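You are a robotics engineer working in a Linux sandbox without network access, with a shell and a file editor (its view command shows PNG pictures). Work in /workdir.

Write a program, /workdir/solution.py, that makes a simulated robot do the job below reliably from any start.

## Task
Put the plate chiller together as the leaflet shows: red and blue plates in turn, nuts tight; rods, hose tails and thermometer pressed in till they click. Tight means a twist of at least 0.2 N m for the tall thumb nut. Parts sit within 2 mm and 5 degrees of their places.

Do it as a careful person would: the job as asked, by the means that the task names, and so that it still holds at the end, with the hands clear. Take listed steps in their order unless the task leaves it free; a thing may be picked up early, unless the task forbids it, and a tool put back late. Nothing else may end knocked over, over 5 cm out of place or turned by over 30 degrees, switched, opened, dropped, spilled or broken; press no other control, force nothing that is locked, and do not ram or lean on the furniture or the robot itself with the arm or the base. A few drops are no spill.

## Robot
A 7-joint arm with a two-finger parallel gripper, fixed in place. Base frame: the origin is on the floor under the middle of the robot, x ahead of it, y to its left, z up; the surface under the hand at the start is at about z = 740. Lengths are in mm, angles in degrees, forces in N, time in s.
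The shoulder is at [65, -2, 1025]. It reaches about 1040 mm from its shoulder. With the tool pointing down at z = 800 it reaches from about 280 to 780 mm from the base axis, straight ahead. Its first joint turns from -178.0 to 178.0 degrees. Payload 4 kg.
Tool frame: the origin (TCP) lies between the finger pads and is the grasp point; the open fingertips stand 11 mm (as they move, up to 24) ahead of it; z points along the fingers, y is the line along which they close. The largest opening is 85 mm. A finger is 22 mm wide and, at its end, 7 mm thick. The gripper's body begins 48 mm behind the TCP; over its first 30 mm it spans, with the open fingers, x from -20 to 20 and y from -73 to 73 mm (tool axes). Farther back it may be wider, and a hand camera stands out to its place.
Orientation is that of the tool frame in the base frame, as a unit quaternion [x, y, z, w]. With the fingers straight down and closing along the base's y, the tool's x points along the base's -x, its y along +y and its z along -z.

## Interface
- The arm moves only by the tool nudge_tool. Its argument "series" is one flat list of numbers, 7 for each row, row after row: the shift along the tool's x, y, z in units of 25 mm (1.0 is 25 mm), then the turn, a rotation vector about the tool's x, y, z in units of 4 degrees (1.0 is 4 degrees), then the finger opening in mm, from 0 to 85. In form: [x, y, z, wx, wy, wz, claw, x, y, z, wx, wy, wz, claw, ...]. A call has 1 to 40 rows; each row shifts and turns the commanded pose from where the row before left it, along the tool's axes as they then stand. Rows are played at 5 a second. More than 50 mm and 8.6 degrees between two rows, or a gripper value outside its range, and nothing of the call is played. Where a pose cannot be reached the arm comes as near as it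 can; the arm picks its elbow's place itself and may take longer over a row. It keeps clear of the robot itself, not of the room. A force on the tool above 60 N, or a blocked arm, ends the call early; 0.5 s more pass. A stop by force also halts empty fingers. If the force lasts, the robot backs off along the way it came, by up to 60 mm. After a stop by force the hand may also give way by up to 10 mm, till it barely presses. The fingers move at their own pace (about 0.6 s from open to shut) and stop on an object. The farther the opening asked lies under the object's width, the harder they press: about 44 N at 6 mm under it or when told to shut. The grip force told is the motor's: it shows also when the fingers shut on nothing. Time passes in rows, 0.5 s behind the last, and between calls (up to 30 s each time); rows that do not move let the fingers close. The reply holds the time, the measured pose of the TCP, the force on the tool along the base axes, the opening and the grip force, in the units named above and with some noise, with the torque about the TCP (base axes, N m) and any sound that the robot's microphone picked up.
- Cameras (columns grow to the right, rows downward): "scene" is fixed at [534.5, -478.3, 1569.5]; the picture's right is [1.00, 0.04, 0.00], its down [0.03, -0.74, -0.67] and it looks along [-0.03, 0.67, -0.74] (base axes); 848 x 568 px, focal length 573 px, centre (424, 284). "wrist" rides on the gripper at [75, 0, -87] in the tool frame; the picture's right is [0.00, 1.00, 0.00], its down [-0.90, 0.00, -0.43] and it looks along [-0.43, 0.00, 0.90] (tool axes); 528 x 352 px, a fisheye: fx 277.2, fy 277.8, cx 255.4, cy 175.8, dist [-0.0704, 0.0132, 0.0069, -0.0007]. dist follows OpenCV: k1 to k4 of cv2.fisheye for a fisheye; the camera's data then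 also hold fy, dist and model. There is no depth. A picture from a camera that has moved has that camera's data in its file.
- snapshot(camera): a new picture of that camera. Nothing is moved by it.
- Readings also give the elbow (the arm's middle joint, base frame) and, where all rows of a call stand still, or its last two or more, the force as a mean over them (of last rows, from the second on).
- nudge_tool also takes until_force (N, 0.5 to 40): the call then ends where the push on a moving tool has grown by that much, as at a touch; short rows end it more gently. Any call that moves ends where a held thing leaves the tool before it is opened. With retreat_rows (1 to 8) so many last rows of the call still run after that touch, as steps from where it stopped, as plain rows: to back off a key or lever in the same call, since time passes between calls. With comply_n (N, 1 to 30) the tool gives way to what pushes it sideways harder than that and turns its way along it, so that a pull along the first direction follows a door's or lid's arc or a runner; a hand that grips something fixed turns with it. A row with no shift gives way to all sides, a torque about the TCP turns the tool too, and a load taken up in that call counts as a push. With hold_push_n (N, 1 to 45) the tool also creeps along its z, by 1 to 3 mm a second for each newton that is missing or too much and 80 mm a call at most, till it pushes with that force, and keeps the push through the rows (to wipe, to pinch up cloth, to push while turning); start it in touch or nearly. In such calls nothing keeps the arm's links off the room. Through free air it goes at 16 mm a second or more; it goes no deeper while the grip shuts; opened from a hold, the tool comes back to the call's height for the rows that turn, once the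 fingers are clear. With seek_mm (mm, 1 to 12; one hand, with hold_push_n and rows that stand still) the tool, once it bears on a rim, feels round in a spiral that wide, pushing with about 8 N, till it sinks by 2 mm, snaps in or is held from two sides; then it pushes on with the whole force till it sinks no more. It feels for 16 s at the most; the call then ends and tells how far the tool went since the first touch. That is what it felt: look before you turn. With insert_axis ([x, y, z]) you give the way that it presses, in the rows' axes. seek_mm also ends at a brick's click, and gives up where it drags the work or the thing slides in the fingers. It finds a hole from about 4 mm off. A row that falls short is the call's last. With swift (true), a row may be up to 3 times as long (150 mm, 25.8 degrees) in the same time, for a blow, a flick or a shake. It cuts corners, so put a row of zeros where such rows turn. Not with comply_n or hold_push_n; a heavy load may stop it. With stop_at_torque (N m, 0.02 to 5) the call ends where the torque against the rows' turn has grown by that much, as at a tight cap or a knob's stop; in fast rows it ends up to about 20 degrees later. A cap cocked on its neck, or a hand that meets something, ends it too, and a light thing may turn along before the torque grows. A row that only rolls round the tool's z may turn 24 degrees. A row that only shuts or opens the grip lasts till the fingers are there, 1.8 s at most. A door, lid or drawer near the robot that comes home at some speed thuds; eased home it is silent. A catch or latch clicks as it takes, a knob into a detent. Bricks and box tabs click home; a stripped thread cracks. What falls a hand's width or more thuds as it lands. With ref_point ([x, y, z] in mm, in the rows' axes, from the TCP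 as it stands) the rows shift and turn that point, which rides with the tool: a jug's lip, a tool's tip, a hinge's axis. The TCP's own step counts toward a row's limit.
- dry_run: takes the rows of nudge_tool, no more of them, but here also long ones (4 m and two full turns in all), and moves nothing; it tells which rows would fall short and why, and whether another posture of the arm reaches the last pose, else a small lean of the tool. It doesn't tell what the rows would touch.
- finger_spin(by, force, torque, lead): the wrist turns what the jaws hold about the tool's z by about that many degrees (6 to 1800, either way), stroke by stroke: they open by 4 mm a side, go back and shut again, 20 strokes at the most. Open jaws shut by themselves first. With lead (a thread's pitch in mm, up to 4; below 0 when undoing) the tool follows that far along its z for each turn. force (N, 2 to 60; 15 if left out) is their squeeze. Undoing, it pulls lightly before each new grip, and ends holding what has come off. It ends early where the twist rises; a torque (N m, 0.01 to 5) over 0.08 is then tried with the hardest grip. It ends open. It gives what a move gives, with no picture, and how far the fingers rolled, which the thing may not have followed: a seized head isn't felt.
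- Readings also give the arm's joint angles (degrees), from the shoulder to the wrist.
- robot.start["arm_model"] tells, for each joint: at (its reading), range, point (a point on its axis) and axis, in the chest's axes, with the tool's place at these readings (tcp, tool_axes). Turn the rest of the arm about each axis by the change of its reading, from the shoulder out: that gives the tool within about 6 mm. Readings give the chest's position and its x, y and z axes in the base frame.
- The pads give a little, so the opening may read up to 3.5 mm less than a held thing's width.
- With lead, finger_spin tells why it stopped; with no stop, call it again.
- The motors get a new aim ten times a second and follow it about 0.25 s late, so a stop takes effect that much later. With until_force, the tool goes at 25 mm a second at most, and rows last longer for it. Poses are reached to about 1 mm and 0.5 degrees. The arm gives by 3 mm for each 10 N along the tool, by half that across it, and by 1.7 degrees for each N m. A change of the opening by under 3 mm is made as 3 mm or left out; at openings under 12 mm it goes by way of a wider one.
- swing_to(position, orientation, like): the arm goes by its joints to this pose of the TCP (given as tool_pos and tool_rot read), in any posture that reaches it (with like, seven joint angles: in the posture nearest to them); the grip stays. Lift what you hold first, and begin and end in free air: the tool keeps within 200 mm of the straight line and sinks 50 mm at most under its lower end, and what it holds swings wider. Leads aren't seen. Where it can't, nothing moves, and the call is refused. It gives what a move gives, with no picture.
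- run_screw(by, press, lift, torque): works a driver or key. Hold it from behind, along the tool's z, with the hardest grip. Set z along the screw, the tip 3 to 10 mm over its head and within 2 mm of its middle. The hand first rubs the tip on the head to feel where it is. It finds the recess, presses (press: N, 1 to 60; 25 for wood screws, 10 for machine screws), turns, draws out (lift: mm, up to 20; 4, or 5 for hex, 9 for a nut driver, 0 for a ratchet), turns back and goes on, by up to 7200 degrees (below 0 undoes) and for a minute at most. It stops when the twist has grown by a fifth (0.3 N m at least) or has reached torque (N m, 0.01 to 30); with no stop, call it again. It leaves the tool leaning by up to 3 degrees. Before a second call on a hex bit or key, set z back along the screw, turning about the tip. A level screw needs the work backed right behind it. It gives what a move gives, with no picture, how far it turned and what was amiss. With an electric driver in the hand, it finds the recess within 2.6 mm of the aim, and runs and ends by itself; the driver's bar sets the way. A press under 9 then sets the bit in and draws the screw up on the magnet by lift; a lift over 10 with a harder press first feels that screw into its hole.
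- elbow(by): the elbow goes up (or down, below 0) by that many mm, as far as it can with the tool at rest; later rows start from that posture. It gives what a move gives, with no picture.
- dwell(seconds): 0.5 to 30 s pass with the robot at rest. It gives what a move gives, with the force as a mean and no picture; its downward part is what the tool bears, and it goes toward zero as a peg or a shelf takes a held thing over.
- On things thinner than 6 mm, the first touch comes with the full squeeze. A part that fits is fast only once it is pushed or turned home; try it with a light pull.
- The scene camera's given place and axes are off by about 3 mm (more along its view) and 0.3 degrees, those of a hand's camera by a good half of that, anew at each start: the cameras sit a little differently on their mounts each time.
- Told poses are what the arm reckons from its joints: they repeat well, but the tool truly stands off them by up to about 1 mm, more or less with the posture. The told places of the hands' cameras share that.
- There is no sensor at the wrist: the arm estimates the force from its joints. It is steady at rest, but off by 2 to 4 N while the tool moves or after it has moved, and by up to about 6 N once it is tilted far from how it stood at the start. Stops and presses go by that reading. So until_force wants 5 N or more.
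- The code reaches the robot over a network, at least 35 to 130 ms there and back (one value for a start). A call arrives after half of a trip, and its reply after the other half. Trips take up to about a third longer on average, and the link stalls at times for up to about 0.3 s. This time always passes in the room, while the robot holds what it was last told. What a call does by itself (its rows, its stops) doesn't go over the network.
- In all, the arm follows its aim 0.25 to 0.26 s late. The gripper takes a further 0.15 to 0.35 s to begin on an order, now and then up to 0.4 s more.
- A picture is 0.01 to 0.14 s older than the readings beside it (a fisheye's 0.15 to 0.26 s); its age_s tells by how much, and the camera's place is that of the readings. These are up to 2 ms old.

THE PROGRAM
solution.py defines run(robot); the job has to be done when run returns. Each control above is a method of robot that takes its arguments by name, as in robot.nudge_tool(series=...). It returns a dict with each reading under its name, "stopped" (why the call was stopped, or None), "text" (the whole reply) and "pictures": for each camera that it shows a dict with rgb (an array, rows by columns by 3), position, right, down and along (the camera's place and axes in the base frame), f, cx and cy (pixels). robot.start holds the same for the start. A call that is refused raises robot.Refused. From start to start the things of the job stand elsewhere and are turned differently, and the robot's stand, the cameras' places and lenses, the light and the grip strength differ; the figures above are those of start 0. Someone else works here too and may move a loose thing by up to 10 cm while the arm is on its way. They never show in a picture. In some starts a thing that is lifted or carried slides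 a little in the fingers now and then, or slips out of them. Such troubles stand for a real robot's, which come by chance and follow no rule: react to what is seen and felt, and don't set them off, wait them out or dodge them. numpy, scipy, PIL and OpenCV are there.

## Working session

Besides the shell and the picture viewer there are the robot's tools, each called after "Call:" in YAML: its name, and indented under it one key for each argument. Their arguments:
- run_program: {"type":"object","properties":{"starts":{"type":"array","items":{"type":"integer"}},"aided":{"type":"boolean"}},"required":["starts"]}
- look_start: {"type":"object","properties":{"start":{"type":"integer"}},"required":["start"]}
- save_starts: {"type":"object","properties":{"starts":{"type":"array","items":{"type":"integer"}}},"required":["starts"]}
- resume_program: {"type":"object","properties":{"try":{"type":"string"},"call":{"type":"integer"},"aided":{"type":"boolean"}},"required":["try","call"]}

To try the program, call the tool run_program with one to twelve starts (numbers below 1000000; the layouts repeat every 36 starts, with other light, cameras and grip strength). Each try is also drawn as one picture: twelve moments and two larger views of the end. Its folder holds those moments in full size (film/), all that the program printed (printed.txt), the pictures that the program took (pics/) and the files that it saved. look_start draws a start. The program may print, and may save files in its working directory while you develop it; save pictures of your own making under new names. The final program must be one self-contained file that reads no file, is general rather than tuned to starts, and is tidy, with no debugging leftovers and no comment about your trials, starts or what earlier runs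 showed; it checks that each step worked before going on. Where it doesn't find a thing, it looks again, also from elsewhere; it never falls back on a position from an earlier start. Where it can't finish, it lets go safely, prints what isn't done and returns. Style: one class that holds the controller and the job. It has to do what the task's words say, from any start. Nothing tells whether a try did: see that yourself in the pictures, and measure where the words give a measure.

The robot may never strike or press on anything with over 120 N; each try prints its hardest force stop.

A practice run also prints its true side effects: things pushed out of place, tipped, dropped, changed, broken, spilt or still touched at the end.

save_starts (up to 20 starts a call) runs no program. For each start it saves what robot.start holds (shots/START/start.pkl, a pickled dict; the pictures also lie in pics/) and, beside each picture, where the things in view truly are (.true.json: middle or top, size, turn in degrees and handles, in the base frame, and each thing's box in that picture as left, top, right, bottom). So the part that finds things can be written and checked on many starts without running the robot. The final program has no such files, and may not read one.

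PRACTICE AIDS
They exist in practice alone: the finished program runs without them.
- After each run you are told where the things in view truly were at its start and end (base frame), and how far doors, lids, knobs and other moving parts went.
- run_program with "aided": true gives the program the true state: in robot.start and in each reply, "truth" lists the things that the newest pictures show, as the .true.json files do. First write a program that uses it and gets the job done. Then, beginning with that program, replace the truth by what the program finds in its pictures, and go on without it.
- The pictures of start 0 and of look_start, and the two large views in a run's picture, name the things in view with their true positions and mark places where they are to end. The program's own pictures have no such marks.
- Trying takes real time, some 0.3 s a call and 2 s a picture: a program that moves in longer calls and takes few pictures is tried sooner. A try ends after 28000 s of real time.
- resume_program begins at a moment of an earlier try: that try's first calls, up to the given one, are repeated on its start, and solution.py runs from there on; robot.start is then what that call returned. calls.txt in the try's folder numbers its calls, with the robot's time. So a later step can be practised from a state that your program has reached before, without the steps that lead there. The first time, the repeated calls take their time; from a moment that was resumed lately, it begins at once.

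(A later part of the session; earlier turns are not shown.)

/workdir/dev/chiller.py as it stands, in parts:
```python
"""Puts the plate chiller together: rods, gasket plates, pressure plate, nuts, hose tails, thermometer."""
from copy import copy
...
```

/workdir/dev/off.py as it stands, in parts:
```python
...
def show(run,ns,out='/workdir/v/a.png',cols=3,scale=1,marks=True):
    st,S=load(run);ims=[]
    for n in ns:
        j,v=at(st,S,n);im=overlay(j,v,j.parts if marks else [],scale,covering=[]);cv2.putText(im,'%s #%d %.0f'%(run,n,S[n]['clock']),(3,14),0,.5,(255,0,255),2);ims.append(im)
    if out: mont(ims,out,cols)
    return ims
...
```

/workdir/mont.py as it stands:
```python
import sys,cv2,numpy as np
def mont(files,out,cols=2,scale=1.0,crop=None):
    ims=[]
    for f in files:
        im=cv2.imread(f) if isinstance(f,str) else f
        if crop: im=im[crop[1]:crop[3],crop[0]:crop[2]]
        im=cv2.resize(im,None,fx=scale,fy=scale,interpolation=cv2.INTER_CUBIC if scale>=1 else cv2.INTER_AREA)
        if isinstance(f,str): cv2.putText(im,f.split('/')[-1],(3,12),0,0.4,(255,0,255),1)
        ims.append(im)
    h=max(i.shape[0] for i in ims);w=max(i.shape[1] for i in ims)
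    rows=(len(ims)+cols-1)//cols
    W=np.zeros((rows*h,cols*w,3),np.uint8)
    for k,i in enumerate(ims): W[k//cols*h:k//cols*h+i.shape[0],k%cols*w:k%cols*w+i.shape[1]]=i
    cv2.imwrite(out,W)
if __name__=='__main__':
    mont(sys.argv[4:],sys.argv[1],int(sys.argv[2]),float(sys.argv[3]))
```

```bash
cd /workdir; for s in 7 10; do echo == $s; grep -v "travel:\|swing:\|twist" runs/021_start$s/log.txt | awk '$1+0>=150 && $1 ~ /^[0-9]/' | grep "take\|!!\|DROP\|search:\|turn_over\|FLIP\|check_seat\|slide" | sed 's/gasket plate//' | cut -c1-125 | head -52; done; grep -n "def is_known" -A8 dev/src/30_see.py; grep "slide" runs/021_start6/log.txt
```

```text
== 7
 163.6   take: open 55.7 F39 at [-0.2 -0.   8.2]
 185.4  FLIP
 185.4  take red  [160.3 674.1 740. ] y-143.4 t0.0 m0.75 lean 45 open 72 cost 32.6
 200.4  take: open 56.1 F0 at [-34.3  -0.   66.2]
 201.1     !! send the red  slipped out of the fingers [104.5 633.3 788.8] [105.8  54.9   1.8  90.7  73.   42.3  50.8]
 201.1  !! PREP the red  slipped out of the fingers
 225.6   search: #18 red  [159.  673.8 740. ] y36.3 t0.0 m0.93
 225.6    take red  [159.  673.8 740. ] y36.3 t0.0 m0.93 lean 0 open 72 cost 14.9
 239.2     !! take the red  is not where it was [159.5 673.2 777.4] [ 85.1  66.3  11.   43.9 -10.5  70.6 -40.9]
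 280.1   search: #24 red  [ 85.  666.4 740. ] y35.8 t0.0 m0.91
 280.1    take red  [ 85.  666.4 740. ] y35.8 t0.0 m0.91 lean 0 open 72 cost 15.0
 299.7    take: open 56.1 F38 at [-1.2 -0.  19.9]
 315.4   check_seat: None d[-0.1 -0.6 -0.7] red  [509.6 353.6 754.3] y-45.2 t0.8 m0.72
 315.4    take blue  [757.6 149.2 754. ] y135.5 t0.0 m0.61 lean 0 open 60 cost 7.4
 332.4    take: open 55.7 F38 at [0.2 0.  8.5]
 332.4      DROP blue  [757.2 149.4 773.8] y135.6 t0.3 m0.66 row 5 of 14
 337.2      !! travel the blue  was let fall [589.5 310.2 857.7] [ 30.5  50.6   0.4  62.9  -0.3  66.5 -75.2]
 384.0   search: #33 blue  [716.2 208.4 752.9] y120.3 t6.8 m0.72
 384.0    take blue  [716.2 208.4 752.9] y120.3 t6.8 m0.72 lean 7 open 66 cost 23.2
 409.2     !! take the fingers missed the blue  [715.3 212.  779.6] [ 22.5  65.    5.5  46.5   1.5  66.  -80.4]
 452.7   search: #39 blue  [704.7 203.5 752.3] y120.2 t7.1 m0.72
 452.7    take blue  [704.7 203.5 752.3] y120.2 t7.1 m0.72 lean 7 open 72 cost 20.3
 477.5     !! take the fingers missed the blue  [703.8 206.6 779.6] [ 25.6  63.4  13.1  51.   -5.6  64.  -77.7]
 518.1   search: #45 blue  [698.2 199.9 752.8] y120.9 t7.6 m0.70
 518.1    take blue  [698.2 199.9 752.8] y120.9 t7.6 m0.70 lean 8 open 72 cost 17.9
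 537.0     !! take the fingers missed the blue  [696.7 202.5 779.5] [ 15.3  62.5 -14.   54.5  21.8  62.6  89.1]
 586.1   search: #51 blue  [699.  202.1 752.5] y122.0 t7.4 m0.73
 586.1    take blue  [699.  202.1 752.5] y122.0 t7.4 m0.73 lean 7 open 63 cost 27.6
 610.1    take: open 56.1 F39 at [-0.4 -0.  19.1]
 612.6       !! send the blue  slipped out of the fingers [585.4 307.7 870.1] [ 39.5  48.9  16.8  65.3 -10.9  66.4 -74.4]
 655.1   search: #57 blue  [671.3 298.1 740. ] y119.6 t0.0 m0.89
 655.1    take blue  [671.3 298.1 740. ] y119.6 t0.0 m0.89 lean 0 open 72 cost 19.7
 680.9    take: open 56.1 F38 at [-15.6  -0.   20.1]
 694.2   check_seat: None d[ 0.3  0.2 -0.6] blue  [509.8 354.2 758.6] y135.1 t0.7 m0.71
 694.2    take red  [265.3 572.4 754. ] y127.4 t0.0 m0.53 lean 0 open 60 cost 7.4
 711.2    take: open 56.1 F39 at [-0.7  0.   9. ]
 711.2      DROP red  [264.7 571.5 774.6] y126.8 t0.1 m0.65 row 5 of 6
 715.0      !! travel the red  was let fall [264.2 572.2 900.5] [ 57.3  51.  -30.1  60.2  23.7  74.4  42.6]
 741.3   search: #63 red  [267.1 573.9 754. ] y125.5 t0.0 m0.90
 741.3    take red  [267.1 573.9 754. ] y125.5 t0.0 m0.90 lean 0 open 60 cost 7.4
 762.9    take: open 56.1 F38 at [-0.3  0.  10.9]
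 779.4   check_seat: None d[-0.2  0.8 -0.6] red  [509.3 355.  762.8] y-45.2 t0.9 m0.70
 779.4    slide blue  [817.8 210.5 754. ] y135.6 t0.0 m0.63 by 84
 799.3    slide: blue  [757.8 149.7 754. ] y135.6 t0.0 m0.72
 799.3    take blue  [757.8 149.7 754. ] y135.6 t0.0 m0.72 lean 0 open 60 cost 7.4
 818.7    take: open 56.1 F38 at [-0.5 -0.  10.8]
 818.7      DROP blue  [757.3 150.3 770.9] y135.4 t0.3 m0.61 row 10 of 14
 824.3      !! travel the blue  was let fall [509.8 353.7 853.6] [ 49.4  46.3  21.3  75.2 -17.   61.6 -71.1]
 866.8   search: #73 blue  [621.9 352.4 751.1] y-51.1 t17.2 m0.72
 866.8    take blue  [621.9 352.4 751.1] y-51.1 t17.2 m0.72 lean 15 open 72 cost 32.5
 888.9    take: open 54.3 F38 at [76.6  3.8 -9.3]
 907.7    take blue  [735.9 -74.4 740. ] y38.3 t0.0 m0.58 lean 0 open 72 cost 17.4
== 10
 161.1   take: open 55.6 F47 at [ 0.1 -0.   8.2]
 174.0  FLIP
 174.0  take red  [-41.5 672.4 740. ] y68.6 t0.0 m0.77 lean 45 open 72 cost 40.1
 190.0   !! take the fingers missed the red  [-70.9 605.5 765.4] [  97.6   58.6  -30.4  104.6  112.7   55.4 -139.9]
 190.0  !! PREP the fingers missed the red 
 211.4   search: #18 red  [-22.2 727.5 740. ] y68.4 t0.0 m0.84
 211.4    slide red  [-22.2 727.5 740. ] y68.4 t0.0 m0.84 by 36
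 220.8    slide: red  [-22.4 728.  740. ] y68.2 t0.0 m0.76
 220.8    take red  [-22.4 728.  740. ] y68.2 t0.0 m0.76 lean 0 open 72 cost 18.6
 231.8    take: open 56.0 F47 at [15.   0.  20.8]
 246.8   check_seat: None d[ 0.5 -0.2 -1. ] red  [393.1 524.7 754. ] y-26.5 t0.5 m0.77
 246.8    take blue  [707.5 195.3 754. ] y131.5 t0.0 m0.70 lean 0 open 60 cost 7.6
 261.3    take: open 55.6 F0 at [-0.9  0.   7.7]
 262.5       !! send the blue  slipped out of the fingers [706.1 192.8 802.8] [ 22.9  63.9  19.5  45.7 -18.5  72.7 -56.9]
 278.9   search: #25 blue  [706.  192.6 754.5] y131.6 t1.4 m0.72
 278.9    take blue  [706.  192.6 754.5] y131.6 t1.4 m0.72 lean 1 open 60 cost 7.6
 300.9    take: open 55.6 F47 at [ 0.7 -0.   7.4]
 300.9      DROP blue  [705.7 192.9 774.1] y131.6 t1.5 m0.71 row 18 of 19
 303.2      !! travel the blue  was let fall [672.9 258.3 859.2] [ 31.5  58.2  24.   48.7 -20.5  74.9 -58.2]
 347.2   search: #31 blue  [702.9 199.8 754. ] y132.5 t0.0 m0.94
 347.2    take blue  [702.9 199.8 754. ] y132.5 t0.0 m0.94 lean 0 open 60 cost 7.5
 373.9    take: open 55.6 F47 at [-0.  -0.   7.4]
 388.1   check_seat: None d[-0.2  0.8 -0.9] blue  [392.6 525.7 758.3] y153.9 t0.8 m0.76
 388.1    slide red  [282.1 730.6 754. ] y129.1 t0.0 m0.76 by 60
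 404.4    slide: red  [236.9 693.7 754. ] y128.8 t0.0 m0.76
 404.4    take red  [236.9 693.7 754. ] y128.8 t0.0 m0.76 lean 0 open 60 cost 7.3
 420.7    take: open 55.6 F48 at [-0.5 -0.   7. ]
 436.9   check_seat: None d[ 0.3 -0.5 -1.1] red  [393.2 524.3 762.3] y-26.3 t0.5 m0.75
 436.9    slide blue  [772.2 252.2 754. ] y131.4 t0.0 m0.74 by 42
 451.8    slide: blue  [741.1 224.2 754. ] y131.5 t0.0 m0.75
 451.8    take blue  [741.1 224.2 754. ] y131.5 t0.0 m0.75 lean 0 open 60 cost 7.6
 467.6    take: open 55.6 F47 at [ 0.7 -0.   7.2]
 467.6      DROP blue  [740.6 223.  774.1] y131.0 t0.1 m0.76 row 13 of 19
 473.8      !! travel the blue  was let fall [392.9 526.2 856.4] [ 66.2  52.3  19.7  61.1 -16.6  68.8 -74. ]
 514.9   search: #45 blue  [532.1 447.2 767.2] y172.1 t0.6 m0.78
 514.9    take blue  [532.1 447.2 767.2] y172.1 t0.6 m0.78 lean 1 open 72 cost 19.6
 537.8    take: open 56.0 F48 at [-0.7  0.  20.2]
 550.0   check_seat: None d[ 0.5 -0.3 -1.4] blue  [393.3 524.5 766.2] y153.6 t0.9 m0.75
 550.0    take red  [148.8 622.5 754. ] y129.2 t0.0 m0.70 lean 0 open 60 cost 7.2
 566.6    take: open 55.6 F47 at [ 0.4 -0.   8.2]
 566.6      DROP red  [148.7 622.6 773.9] y128.4 t0.3 m0.76 row 6 of 30
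 571.2      !! travel the red  was let fall [229.1 603.9 857.7] [72.1 52.9 -4.7 58.1  3.7 69.2  4.7]
 589.5   search: #51 red  [177.7 616.5 754. ] y110.4 t0.0 m0.87
 589.5    take red  [177.7 616.5 754. ] y110.4 t0.0 m0.87 lean 0 open 60 cost 6.9
 605.6     !! take the fingers met something beside the red  [179.2 617.1 773. ] [76.4 59.1 -6.6 61.8  7.6 59.8 26.3]
 660.6   search: #57 red  [178.8 616.9 754. ] y110.1 t0.0 m0.94
 660.6    take red  [178.8 616.9 754. ] y110.1 t0.0 m0.94 lean 0 open 60 cost 9.2
 686.4     !! take the fingers met something beside the red  [181.2 618.1 772.5] [  95.9   62.2   38.7   64.2  -37.    64.3 -
 734.4   search: #63 red  [181.4 618.3 754. ] y109.9 t0.0 m0.93
 734.4    take red  [181.4 618.3 754. ] y109.9 t0.0 m0.93 lean 0 open 60 cost 14.9
 754.6     !! take the fingers met something beside the red  [183.8 619.6 773. ] [83.3 58.7  9.7 62.5 -8.8 59.  36.1]
 808.9   search: #69 red  [184.1 619.2 754. ] y109.6 t0.0 m0.94
173:    def is_known(self, part):
174-        return any(other.kind == part.kind and other.colour == part.colour
175-                   and np.linalg.norm(centre(other) - centre(part)) < 6 for other in self.parts)
176-
177-    def unexplained(self, view, part):
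178-        """The view with the part's tint only: blind off the table and where a known thing shows that tint too."""
179-        tint, layers = TINTS.get(part.kind, part.colour), []
180-        for other in self.parts:
181-            for index, points in enumerate(pieces(other.kind)):
```

```bash
cd /workdir/dev; python3 -c "
from off import *
ims=show('021_start1',[26,27],out=None,marks=False)+show('021_start6',[17,18],out=None,marks=True)
mont(ims,'/workdir/v/a.png',2)
"; cat src/30_see.py
```

```text
    # ---- Seeing

    def develop(self, picture, pos, axes, opening):
        """A wrist picture with its shades and the pixels that the hand leaves free."""
        rgb = picture['rgb']
        tone = np.log(cv2.GaussianBlur(rgb.astype(np.float32), (0, 0), 1.0) + 8).reshape(-1, 3)
        colour = np.stack([tone[:, 0] - tone[:, 1], tone[:, 2] - tone[:, 1], tone[:, 1]], 1)
        green = (colour[:, 0] < -0.08) & (colour[:, 1] < 0) & (colour[:, 1] > -0.25) & (colour[:, 2] > 4)
        if green.mean() > 0.05 or self.table_colour is None:
            self.table_colour = np.median(colour[green], 0)
        view = SimpleNamespace(eye=np.array(picture['position']), fx=picture['f'], fy=picture['fy'], cx=picture['cx'],
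                               cy=picture['cy'], dist=list(picture['dist']), shades=shades(rgb, self.table_colour),
                               lens=np.array([picture['right'], picture['down'], picture['along']]).T)
        rows, columns = np.indices(rgb.shape[:2])
        view.free = np.uint8(np.hypot(columns - view.cx, rows - view.cy) < 0.97 * view.fx)
        self.paint(view, view.free, [points @ axes.T + pos for points in hand_pieces(round(opening))[:9]], 0)
        return view

    def paint(self, view, image, point_sets, value):
        for points in point_sets:
            hull = cv2.convexHull(np.int32(np.round(project(view, self.mount, points))))
            cv2.fillConvexPoly(image, hull, value)

    def free_pixels(self, view, covering):
        free = view.free.copy()
        for part in covering:
            self.paint(view, free, [points @ part.axes.T + part.pos for points in pieces(part.kind)], 0)
        return cv2.erode(free, np.ones((3, 3), np.uint8)).astype(np.float32)

    def merged(self, views, shade, points, covering=()):
        """A shade at a sheet of points, merged over the views."""
        total, weights = np.zeros(points.shape[:2], np.float32), np.full(points.shape[:2], 1e-9, np.float32)
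        for view in views:
            pixels = np.float32(project(view, self.mount, points))
            ray = camera_pose(view, self.mount)[0] - points
            weight = cv2.remap(self.free_pixels(view, covering), pixels, None, cv2.INTER_LINEAR)
            weight *= (400 * ray[..., 2] / (ray ** 2).sum(-1)) ** 3
            total += weight * cv2.remap(view.shades[shade], pixels, None, cv2.INTER_LINEAR)
            weights += weight
        return total / weights

    def overhead(self, views, shade, height, window, cell, covering=()):
        """A shade on a level plane within the window (x, y, x, y)."""
        return self.merged(views, shade, plane(window, height, cell), covering)

    def measure_lines(self, part, view, reach, covering):
        """Where the picture shows the part's lines: their points, directions across, places that way, clearness."""
        eye = camera_pose(view, self.mount)[0]
        lines = outline(part, eye)
        local = np.concatenate([line[0] for line in lines])
        index = np.concatenate([np.full(len(line[0]), i) for i, line in enumerate(lines)])
        points = local @ part.axes.T + part.pos
        pixels = project(view, self.mount, points)
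        along = project(view, self.mount, points + np.concatenate([line[1] for line in lines]) @ part.axes.T) - pixels
        across = unit(along) @ [[0, 1], [-1, 0]]
        sight = points + unit(eye - points) * np.r_[1.5, 3:90:4][:, None, None]
        seen = (sample(self.free_pixels(view, covering), pixels) > 0.9) & (gap(sight, part).min(0) > -0.25)
        for other in self.parts:
            if other is not part and other is not self.held and level_distance(other.pos, part.pos) < 130:
                seen &= gap(sight, other).min(0) > -1.0
        steps = np.arange(-reach - 0.5, reach + 0.6, 0.5)
        zoom = max(1.0, 190 / np.linalg.norm(eye - centre(part)))
        probes = pixels[:, None] + zoom * steps[:, None] * across[:, None]
        strength = np.zeros(probes.shape[:2])
        for shade, cord in {line[2:] for line in lines}:
            use = seen & np.isin(index, [i for i, line in enumerate(lines) if line[2:] == (shade, cord)])
            side = across[use, None] * (max(1.5, 2.5 * view.fx / np.linalg.norm(eye - part.pos)) if cord else 1.0)

            def rise(name):
                return sample(view.shades[name], probes[use] - side) - sample(view.shades[name], probes[use] + side)

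            if cord:
                image = view.shades[shade]
                strength[use] = (2 * sample(image, probes[use]) - sample(image, probes[use] - side)
                                 - sample(image, probes[use] + side))
            elif shade == 'any':
                strength[use] = np.sqrt(rise('light') ** 2 + 4 * rise('u') ** 2 + 4 * rise('v') ** 2)
            else:
                strength[use] = rise(shade)
        inner = strength[:, 1:-1]
        peaks = (inner >= strength[:, :-2]) & (inner > strength[:, 2:])
        best = np.argmax(peaks * np.sqrt(np.maximum(inner, 0)) * np.exp(-(steps[1:-1] / reach) ** 2), 1) + 1
        rows = np.arange(len(best))
        before, peak, after = (strength[rows, best + i] for i in (-1, 0, 1))
        offset = steps[best] + 0.25 * np.clip((after - before) / (2 * peak - before - after + 1e-9), -1, 1)
        clear = np.clip(peak / 0.15 - 0.2, 0, 1) * peaks[rows, best - 1]
        return local[seen], across[seen] / zoom, (offset + (pixels * across).sum(1) / zoom)[seen], clear[seen]

    def fit(self, part, views, doubt=(5, 5, 0, 0, 0, 5), reach=(5, 3, 2, 2), covering=(), riders=(), calibrate=False):
        """Shifts and turns the part and its riders, each way within its doubt, till their lines lie on the pictures'."""
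        scale = np.r_[doubt, np.array([3, 3, 3, 0.3, 0.3, 0.3]) * calibrate]
        group = [(member, member.pos, member.axes) for member in (part, *riders)]
        hub, mount, loose = centre(part), self.mount, np.flatnonzero(scale)

        def shifted(points, change):
            return hub + change[:3] * scale[:3] + (points - hub) @ turn(change[3:6] * scale[3:6]).T

        def misses(change):
            lens = mount + change[6:] * scale[6:]
            return np.concatenate([(project(view, lens, shifted(points, change)) * across).sum(1) - found
                                   for view, points, across, found, _ in lines])

        change, part.match = np.zeros(12), 0.0
        for pixels in reach:
            lines = [(view, local @ axes.T + pos, *rest) for view, (member, pos, axes) in product(views, group)
                     for local, *rest in [self.measure_lines(member, view, pixels, covering)]]
            clear = np.concatenate([line[4] for line in lines])
            if len(clear) < 12:
                return 0.0
            miss = misses(change)
            slopes = np.stack([(misses(change + 0.01 * np.eye(12)[i]) - miss) / 0.01 for i in loose], 1)
            step = np.zeros(len(loose))
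            for _ in range(5):
                weight = 0.4 * clear / (1 + ((miss + slopes @ step) / (0.3 * pixels)) ** 2) ** 2
                step = -np.linalg.solve(slopes.T * weight @ slopes + np.eye(len(loose)),
                                        slopes.T * weight @ miss + change[loose])
            change[loose] += step
            self.mount = mount + change[6:] * scale[6:]
            for member, pos, axes in group:
                member.pos, member.axes = shifted(pos, change), turn(change[3:6] * scale[3:6]) @ axes
        part.match = float(np.sum(clear * np.exp(-(misses(change) / 0.9) ** 2)) / (len(clear) + 6))
        return part.match

    def views_of(self, place, views, count=3):
        """The nearest views that show the place."""
        showing = [view for view in views if sample(view.free, project(view, self.mount, place[None]))[0]]
        return sorted(showing, key=lambda view: np.linalg.norm(camera_pose(view, self.mount)[0] - place))[:count]

    def candidates(self, kind, colour, views, window, covering, count, rest, support):
        """Places where the part's shade has its shape: score, place, heading."""
        tilt, anchor = rest
        cell = 3.0 if kind in ('base', 'block', 'cover') else 2.0

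        def lying(yaw):
            return resting(kind, np.zeros(2), yawed(yaw) @ turn([0, tilt, 0]), support, colour, anchor)

        image = self.overhead(views, SHADES.get(kind, colour), point_of(lying(0), 0, 0, anchor)[2], window, cell, covering)
        best, best_yaw = np.zeros(image.shape, np.float32), np.zeros(image.shape)
        for yaw in range(0, 180, 4) if kind in BOXES else range(0, 360, 20) if tilt % 180 else [0]:
            score = cv2.filter2D(image, -1, stencil(lying(yaw), cell), borderType=cv2.BORDER_CONSTANT)
            best_yaw[score > best] = yaw
            best = np.maximum(best, score)
        best *= self.on_table(window, cell)
        for _ in range(count):
            _, score, _, (column, row) = cv2.minMaxLoc(best)
            if score > LEAST_SCORE[kind]:
                yield score, window[:2] + cell * np.array([column, row]), best_yaw[row, column]
            cv2.circle(best, (column, row), int((60 if kind in BOXES else 20) / cell), 0, -1)

    def find(self, kind, colour, views, window, count=1, rests=None, support=TABLE, covering=None):
        """Up to so many parts of a kind in the window that are not known yet, best first."""
        covering = self.parts if covering is None else covering
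        found = []
        for tilt, anchor in rests or RESTS[kind]:
            round_from_above = kind not in BOXES and not tilt % 180
            turns = 1 if round_from_above else {'block': 2, 'rod': 2, 'tail': 2, 'nut': 8, 'thermometer': 12}.get(kind, 1)
            shifts = {'block': (0, -12, 12), 'rod': (0, -8, 8)}.get(kind, (0,))
            for score, place, yaw in self.candidates(kind, colour, views, window, covering, count + 1, (tilt, anchor), support):
                near = self.views_of(np.r_[place, support + 15], views)
                trials = [resting(kind, place + shift * yawed(yaw)[:2, 0], yawed(yaw + 360 * i / turns) @ turn([0, tilt, 0]),
                                  support, colour, anchor) for i, shift in product(range(turns), shifts)]
                for part in trials if near else []:
                    if kind == 'thermometer':
                        self.fit(part, near, (5, 5, 0, 0, 0, 15), (8, 5, 3), covering)
                    self.fit(part, near, (4, 4, 0, 0, 0, 0 if round_from_above else 10), covering=covering)
                part = max(trials, key=lambda trial: trial.match)
                part.score = score
                if part.match > LEAST_MATCH[kind] and not self.is_known(part):
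                    found.append(part)
        return spaced(found, lambda part: -part.score * part.match)[:count]

    def is_known(self, part):
        return any(other.kind == part.kind and other.colour == part.colour
                   and np.linalg.norm(centre(other) - centre(part)) < 6 for other in self.parts)

    def unexplained(self, view, part):
        """The view with the part's tint only: blind off the table and where a known thing shows that tint too."""
        tint, layers = TINTS.get(part.kind, part.colour), []
        for other in self.parts:
            for index, points in enumerate(pieces(other.kind)):
                ground = BLIND if other.kind in ALIKE[tint] or other.colour == tint and other.kind != 'rack' else PLAIN
                if other.kind in SIMILAR[tint] and index < len(BOXES[other.kind]):
                    ground = SIMILAR_GROUND
                layers.append((points @ other.axes.T + other.pos, ground))
        border = np.linspace(self.table_outline, np.roll(self.table_outline, -1, 0), 30, axis=1).reshape(-1, 2)
        pixels = project(view, self.mount, border @ np.eye(2, 3) + TABLE * UP)
        grounds = cv2.erode(cv2.fillPoly(np.zeros_like(view.free), [np.int32(pixels)], PLAIN), np.ones((7, 7)))
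        for points, ground in sorted(layers, key=lambda layer: layer[0][:, 2].max()):
            self.paint(view, grounds, [points], ground)
        similar = cv2.dilate(np.uint8(grounds * view.free == SIMILAR_GROUND), np.ones((5, 5))) > 0
        shade, light = view.shades[tint].copy(), view.shades['light'][similar]
        if similar.any():
            light = light / np.median(light)
            finer = {'grey': (light - 1.2) / 0.4, 'wood': view.shades['brass'][similar] * (light > 0.5)}
            shade[similar] *= np.clip(finer.get(tint, 1), 0, 1)
        return SimpleNamespace(**{**vars(view), 'shades': {'tint': shade, 'all': np.ones_like(shade)},
                                  'free': cv2.erode(view.free * (grounds != BLIND), np.ones((3, 3)))})

    def stands_out(self, part, views):
        """How much more of the unexplained tint there is on the part than beside it."""
        def share(points):
            tint, seen = (self.merged(views, shade, (points @ part.axes.T + centre(part))[None]).mean() for shade in ('tint', 'all'))
            return tint / (0.8 * seen + 0.2)

        inside, beside, _ = probes(part.kind, part.colour)
        return share(inside) - 0.7 * share(beside)

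    def blots(self, part, views, window):
        """The places in the window that show most of the unexplained tint."""
        size = np.abs(probes(part.kind, part.colour)[0]).max()
        image = np.max([gaussian_filter(self.overhead(views, 'tint', TABLE + height, window, 4.0), size / 10)
                        for height in (10, 40, 70)], 0) * self.on_table(window, 4.0)
        least = max(0.4 * image.max(), 0.01)
        for _ in range(3):
            _, score, _, spot = cv2.minMaxLoc(image)
            if score > least:
                yield window[:2] + 4.0 * np.array(spot)
            cv2.circle(image, spot, int(size / 3), 0, -1)

    def hunt(self, part, views, place):
        """Poses near the place, at any height and slant, in which the part covers the tint and is clear of the rest."""
        inside, beside, body = probes(part.kind, part.colour)
        size, cell, random = np.abs(body).max(), 3.0, np.random.default_rng(part.searches)
        grid = np.stack([plane(around(place, 1.4 * size + 20), z, cell) for z in np.arange(TABLE - 6, TABLE + 135, cell)], 2)
        tint = np.stack([self.merged(views, 'tint', grid[:, :, level]) for level in range(grid.shape[2])], 2)
        solid = grid[..., 2] < TABLE - 1
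        for other in self.parts:
            if level_distance(other.pos, place) < 2 * size + 200:
                solid |= np.logical_or.accumulate(gap(grid, other)[..., ::-1] < -1.5, 2)[..., ::-1]

        def mean_at(volume, points):
            index = np.int32(np.round((hubs[..., None, :] + points @ np.swapaxes(axes, -1, -2) - grid[0, 0, 0]) / cell))
            x, y, z = np.moveaxis(np.clip(index, 0, np.array(volume.shape)[[1, 0, 2]] - 1), -1, 0)
            return volume[y, x, z].mean(-1)

        count = 6000
        angles = np.c_[random.uniform(0, 360, count), random.choice([tilt for tilt, _ in RESTS[part.kind]], count),
                       random.uniform(0, 360, count) * random.integers(0, 2, count)]
        axes = Rotation.from_euler('ZYX', angles, degrees=True).as_matrix()[:, None]
        hubs = np.c_[random.normal(place, size / 5 + 3, (count, 2)), TABLE + random.uniform(0, 100, count)][:, None]
        for share, keep in ((0.25, 100), (0.2, 60), (0.15, 40), (0.1, 24), (0.07, 16), (0.05, 10), (0.03, 8), (0.02, 8)):
            soft = gaussian_filter(tint, 0.4 * share * size / cell)
            scores = mean_at(soft, inside) - 0.7 * mean_at(soft, beside) - 2 * soft.max() * mean_at(solid, body)
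            best = np.argsort(-scores.max(1))[:keep]
            hubs, axes = (poses[best, scores[best].argmax(1), None] for poses in (hubs, axes))
            steps = random.normal(0, 1, (keep, 40, 6)) * np.linspace(0, 0.6 * share, 40)[:, None]
            hubs = hubs + steps[..., :3] * (size + 20)
            axes = Rotation.from_rotvec(1.5 * steps[..., 3:].reshape(-1, 3)).as_matrix().reshape(keep, 40, 3, 3) @ axes
        trials = [thing(part.kind, hub - pose @ middle(part.kind), pose, part.colour)
                  for hub, own in zip(hubs[:, 0], axes[:, 0]) for pose in (own, own @ turn([180, 0, 0]))
                  if part.kind not in BOXES or pose[2, 2] > -0.2]
        if part.kind in ('nut', 'thermometer'):
            trials += [self.settled(resting(part.kind, hubs[0, 0], yawed(yaw) @ turn([0, tilt, 0]), TABLE))
                       for tilt in (0, 42, 80, 180) for yaw in (range(0, 360, 30) if tilt % 180 else [0])]
        return trials

    def settled(self, part):
        """The part, raised from the table to where it would come to rest on the things there."""
        points = surface(part) + np.arange(0, 110, 1.5)[:, None, None] * UP
        blocked = np.any([(gap(points, other) < -1).mean(1) > 0.04 for other in self.parts if other.kind != 'leaflet'], 0)
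        part.pos = part.pos + 1.5 * np.flatnonzero(np.r_[True, blocked])[-1] * UP
        return part

    def contact(self, part):
        """How far the part would float, and how far be inside other things; an upright one may stand in a hole or round a pin."""
        points = surface(part)
        near = [other for other in self.parts if level_distance(other.pos, part.pos) < 300]
        gaps = np.min([points[:, 2] - TABLE] + [gap(points, other) for other in near], 0)
        floating = min([gaps.min()] + [gap(surface(other), part).min() for other in near])
        return floating, -np.percentile(gaps, 30 if part.axes[2, 2] > 0.97 else 0)

    def on_table(self, window, cell):
        mask = np.zeros(plane(window, 0, cell).shape[:2], np.uint8)
        cv2.fillConvexPoly(mask, np.int32((self.table_outline - window[:2]) / cell), 1)
        return cv2.dilate(mask, np.ones((7, 7), np.uint8))

    def find_table(self, views):
        window = around(self.shoulder, 1000)
        green = np.uint8(self.overhead(views, 'table', TABLE, window, 5.0) > 0.6)
        green = cv2.morphologyEx(cv2.morphologyEx(green, cv2.MORPH_OPEN, np.ones((3, 3))), cv2.MORPH_CLOSE, np.ones((9, 9)))
        border = max(cv2.findContours(green, cv2.RETR_EXTERNAL, cv2.CHAIN_APPROX_NONE)[0], key=cv2.contourArea)
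        self.table_outline = cv2.convexHull(border)[:, 0] * 5.0 + window[:2]
        self.table_axis = unit(max(np.diff(cv2.boxPoints(cv2.minAreaRect(border)), axis=0), key=np.linalg.norm))

    def table_window(self):
        return np.r_[self.table_outline.min(0) - 30, self.table_outline.max(0) + 30]

    def find_leaflet(self, views):
        """The leaflet, by its lower edge: a long pale strip with the table before it and at both ends."""
        window, cell = self.table_window(), 4.0
        pale = self.overhead(views, 'grey', TABLE + 8, window, cell)
        green = self.overhead(views, 'table', TABLE + 8, window, cell)
        grid = np.stack(np.meshgrid(*[np.arange(-62, 63) * cell] * 2), -1)
        best = (0, None)
        for yaw in range(0, 360, 2):
            x, y = np.moveaxis(grid @ yawed(yaw)[:2, :2], -1, 0)
            strip = (abs(x) < 210) & (y > 2) & (y < 26)
            front = (abs(x) < 210) & (y < -2) & (y > -18)
            ends = (abs(x) > 216) & (abs(x) < 240) & (abs(y) < 20)
            score = (cv2.filter2D(pale, -1, np.float32(strip / strip.sum()))
                     * cv2.filter2D(green, -1, np.float32(front / front.sum() + 0.5 * ends / ends.sum())))
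            _, top, _, spot = cv2.minMaxLoc(score)
            if top > best[0]:
                best = top, thing('leaflet', np.r_[window[:2] + cell * np.array(spot), TABLE], yawed(yaw) @ turn([-28.7, 0, 0]))
        leaflet = best[1]
        leaflet.score = best[0]
        self.fit(leaflet, self.views_of(leaflet.pos, views), (8, 8, 0, 0, 0, 3), (8, 5, 3, 2))
        return leaflet
```

View /workdir/v/a.png

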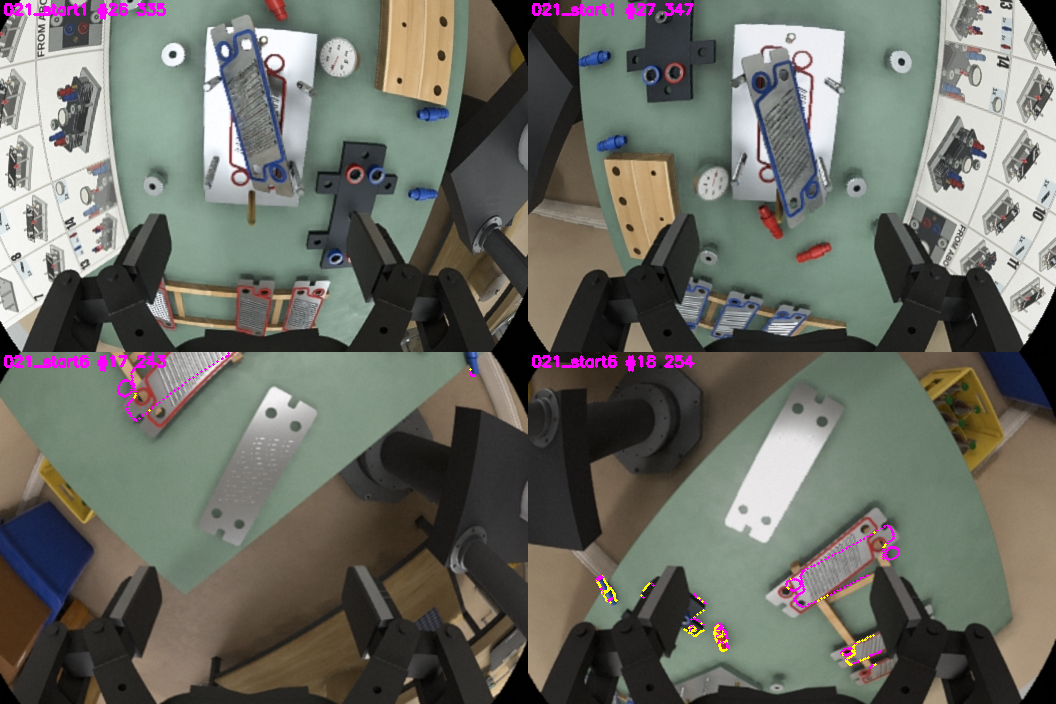

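```bash
cd /workdir/dev; grep -v "travel:\|swing:\|twist" ../runs/021_start7/log.txt | awk '$1+0>=384 && $1+0<=410' | cut -c1-170; grep -v "travel:\|swing:\|twist" ../runs/021_start7/log.txt | awk '$1+0>=866 && $1+0<=1000' | cut -c1-170 | grep -v "look_at\|move:" | head -40; python3 -c "
from off import *
ims=show('021_start7',[33,34,73,74],out=None,marks=True)
mont(ims,'/workdir/v/a.png',2)
"
```

```text
 384.0    find_anywhere: blue gasket plate [716.2 208.4 752.9] y120.3 t6.8 m0.72 s0.53 views [31, 32, 33] cpu 55
 384.0   search: #33 blue gasket plate [716.2 208.4 752.9] y120.3 t6.8 m0.72
 384.0    take blue gasket plate [716.2 208.4 752.9] y120.3 t6.8 m0.72 lean 7 open 66 cost 23.2
 402.1     feel: short -0.7 at [713.4 211.4 787.8] e[ 0.  -0.3 -0.7] ()
 403.2     confirm: #34 True blue gasket plate [716.  208.6 752.9] y120.4 t6.8 m0.69
 405.2     feel: short 0.2 at [714.3 211.  775.1] e[0.  0.4 0.2] ()
 409.2     !! take the fingers missed the blue gasket plate [715.3 212.  779.6] [ 22.5  65.    5.5  46.5   1.5  66.  -80.4]
 866.8    find_anywhere: blue gasket plate [621.9 352.4 748.6] y-51.1 t17.2 m0.72 s0.61 views [71, 72, 73] cpu 134
 866.8   search: #73 blue gasket plate [621.9 352.4 751.1] y-51.1 t17.2 m0.72
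 866.8    take blue gasket plate [621.9 352.4 751.1] y-51.1 t17.2 m0.72 lean 15 open 72 cost 32.5
 880.8     feel: short -0.4 at [664.3 300.5 799.5] e[ 0.1 -0.5 -0.3] ()
 881.9     confirm: #74 True blue gasket plate [621.5 354.3 751.1] y-51.5 t17.2 m0.58
 885.9     feel: short -0.9 at [669.2 294.8 760.5] e[ 0.2 -0.8 -0.7] (5.0, 3.0)
 888.9    take: open 54.3 F38 at [76.6  3.8 -9.3]
 888.9     plan_turn: to [797.2 -30.5 763.6] lean 15 width 54 cpu 136
 904.3           > [798.1 -30.1 762.5] F [0.4, -0.3, 1.3] g 54.3 ['stopped in row 9: touch']
 904.3      feel: short 1.9 at [798.1 -30.1 762.5] e[0.9 0.4 1.9] (5.0, 3.0)
 907.7    put_aside: [790.7 -36.6 800.5]
 907.7    take blue gasket plate [735.9 -74.4 740. ] y38.3 t0.0 m0.58 lean 0 open 72 cost 17.4
 921.2     feel: short -0.5 at [736.2 -75.1 775.4] e[ 0.3 -0.7 -0.5] ()
 922.3     confirm: #75 True blue gasket plate [741.7 -77.5 740. ] y39.4 t0.0 m0.74
 924.8     feel: short 0.2 at [741.7 -77.9 757.4] e[-0.  -0.4  0.2] (5.0, 3.0)
 928.1    take: open 56.1 F39 at [-0.4  0.  19.9]
 931.3          > [637.1 217.3 861. ] F [-0.1, 0.0, 0.1] g 0.0 ['stopped in row 13: the held thing left the tool']
 931.3       !! send the blue gasket plate slipped out of the fingers [637.1 217.3 861. ] [ 15.   51.6 -12.8  61.5  11.1  67.9 -39.4]
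 933.7   search blue gasket plate [636.7 217.3 841.1] y-12.2 t0.2 m0.74
 948.0    find_anywhere: blue gasket plate [657.  183.1 755. ] y-4.0 t13.3 m0.67 s0.40 views [76, 77] cpu 145
 948.0   search: #77 blue gasket plate [657.  183.1 755. ] y-4.0 t13.3 m0.67
 948.0    take blue gasket plate [657.  183.1 755. ] y-4.0 t13.3 m0.67 lean 13 open 72 cost 16.2
 967.3     feel: short -0.4 at [653.6 190.2 789.6] e[-0.5 -0.7 -0.3] ()
 968.4     confirm: #78 True blue gasket plate [656.8 183.8 755. ] y-3.8 t13.3 m0.65
 970.5     feel: short -0.2 at [655.2 187.7 772.5] e[-0.2 -0.  -0.2] ()
 973.6    take: open 56.1 F38 at [ 0.   0.  18.5]
 981.3     sight_hold: #79 at [-0.4 -0.5 20.1] m0.69 tilt 1.1
 981.3      confirm: #79 True base [509.6 354.4 740. ] y134.9 t0.0 m0.62
 983.4    line_up: miss [  0.2  -0.8 -55.4]
 986.4    feel: short 0.1 at [508.3 354.2 788.9] e[-1.  -0.1  0.1] (8.0,)
 990.4     confirm: #80 True base [509.5 354.4 740. ] y135.0 t0.0 m0.57
 990.4   check_seat: None d[ 0.8  0.5 -0.9] blue gasket plate [510.4 354.9 766.7] y-45.0 t0.9 m0.74
 990.4  install: done cpu 145 wall 1768
 990.4  install ('plate', 'red')
 990.4    take red gasket plate [197.  520.2 754. ] y127.2 t0.0 m0.68 lean 0 open 60 cost 7.3
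 998.9     feel: short 0.9 at [196.5 520.4 790.8] e[-0.5  0.2  0.9] ()
1000.0     confirm: #81 True red gasket plate [195.3 519.2 754. ] y126.9 t0.0 m0.70
```

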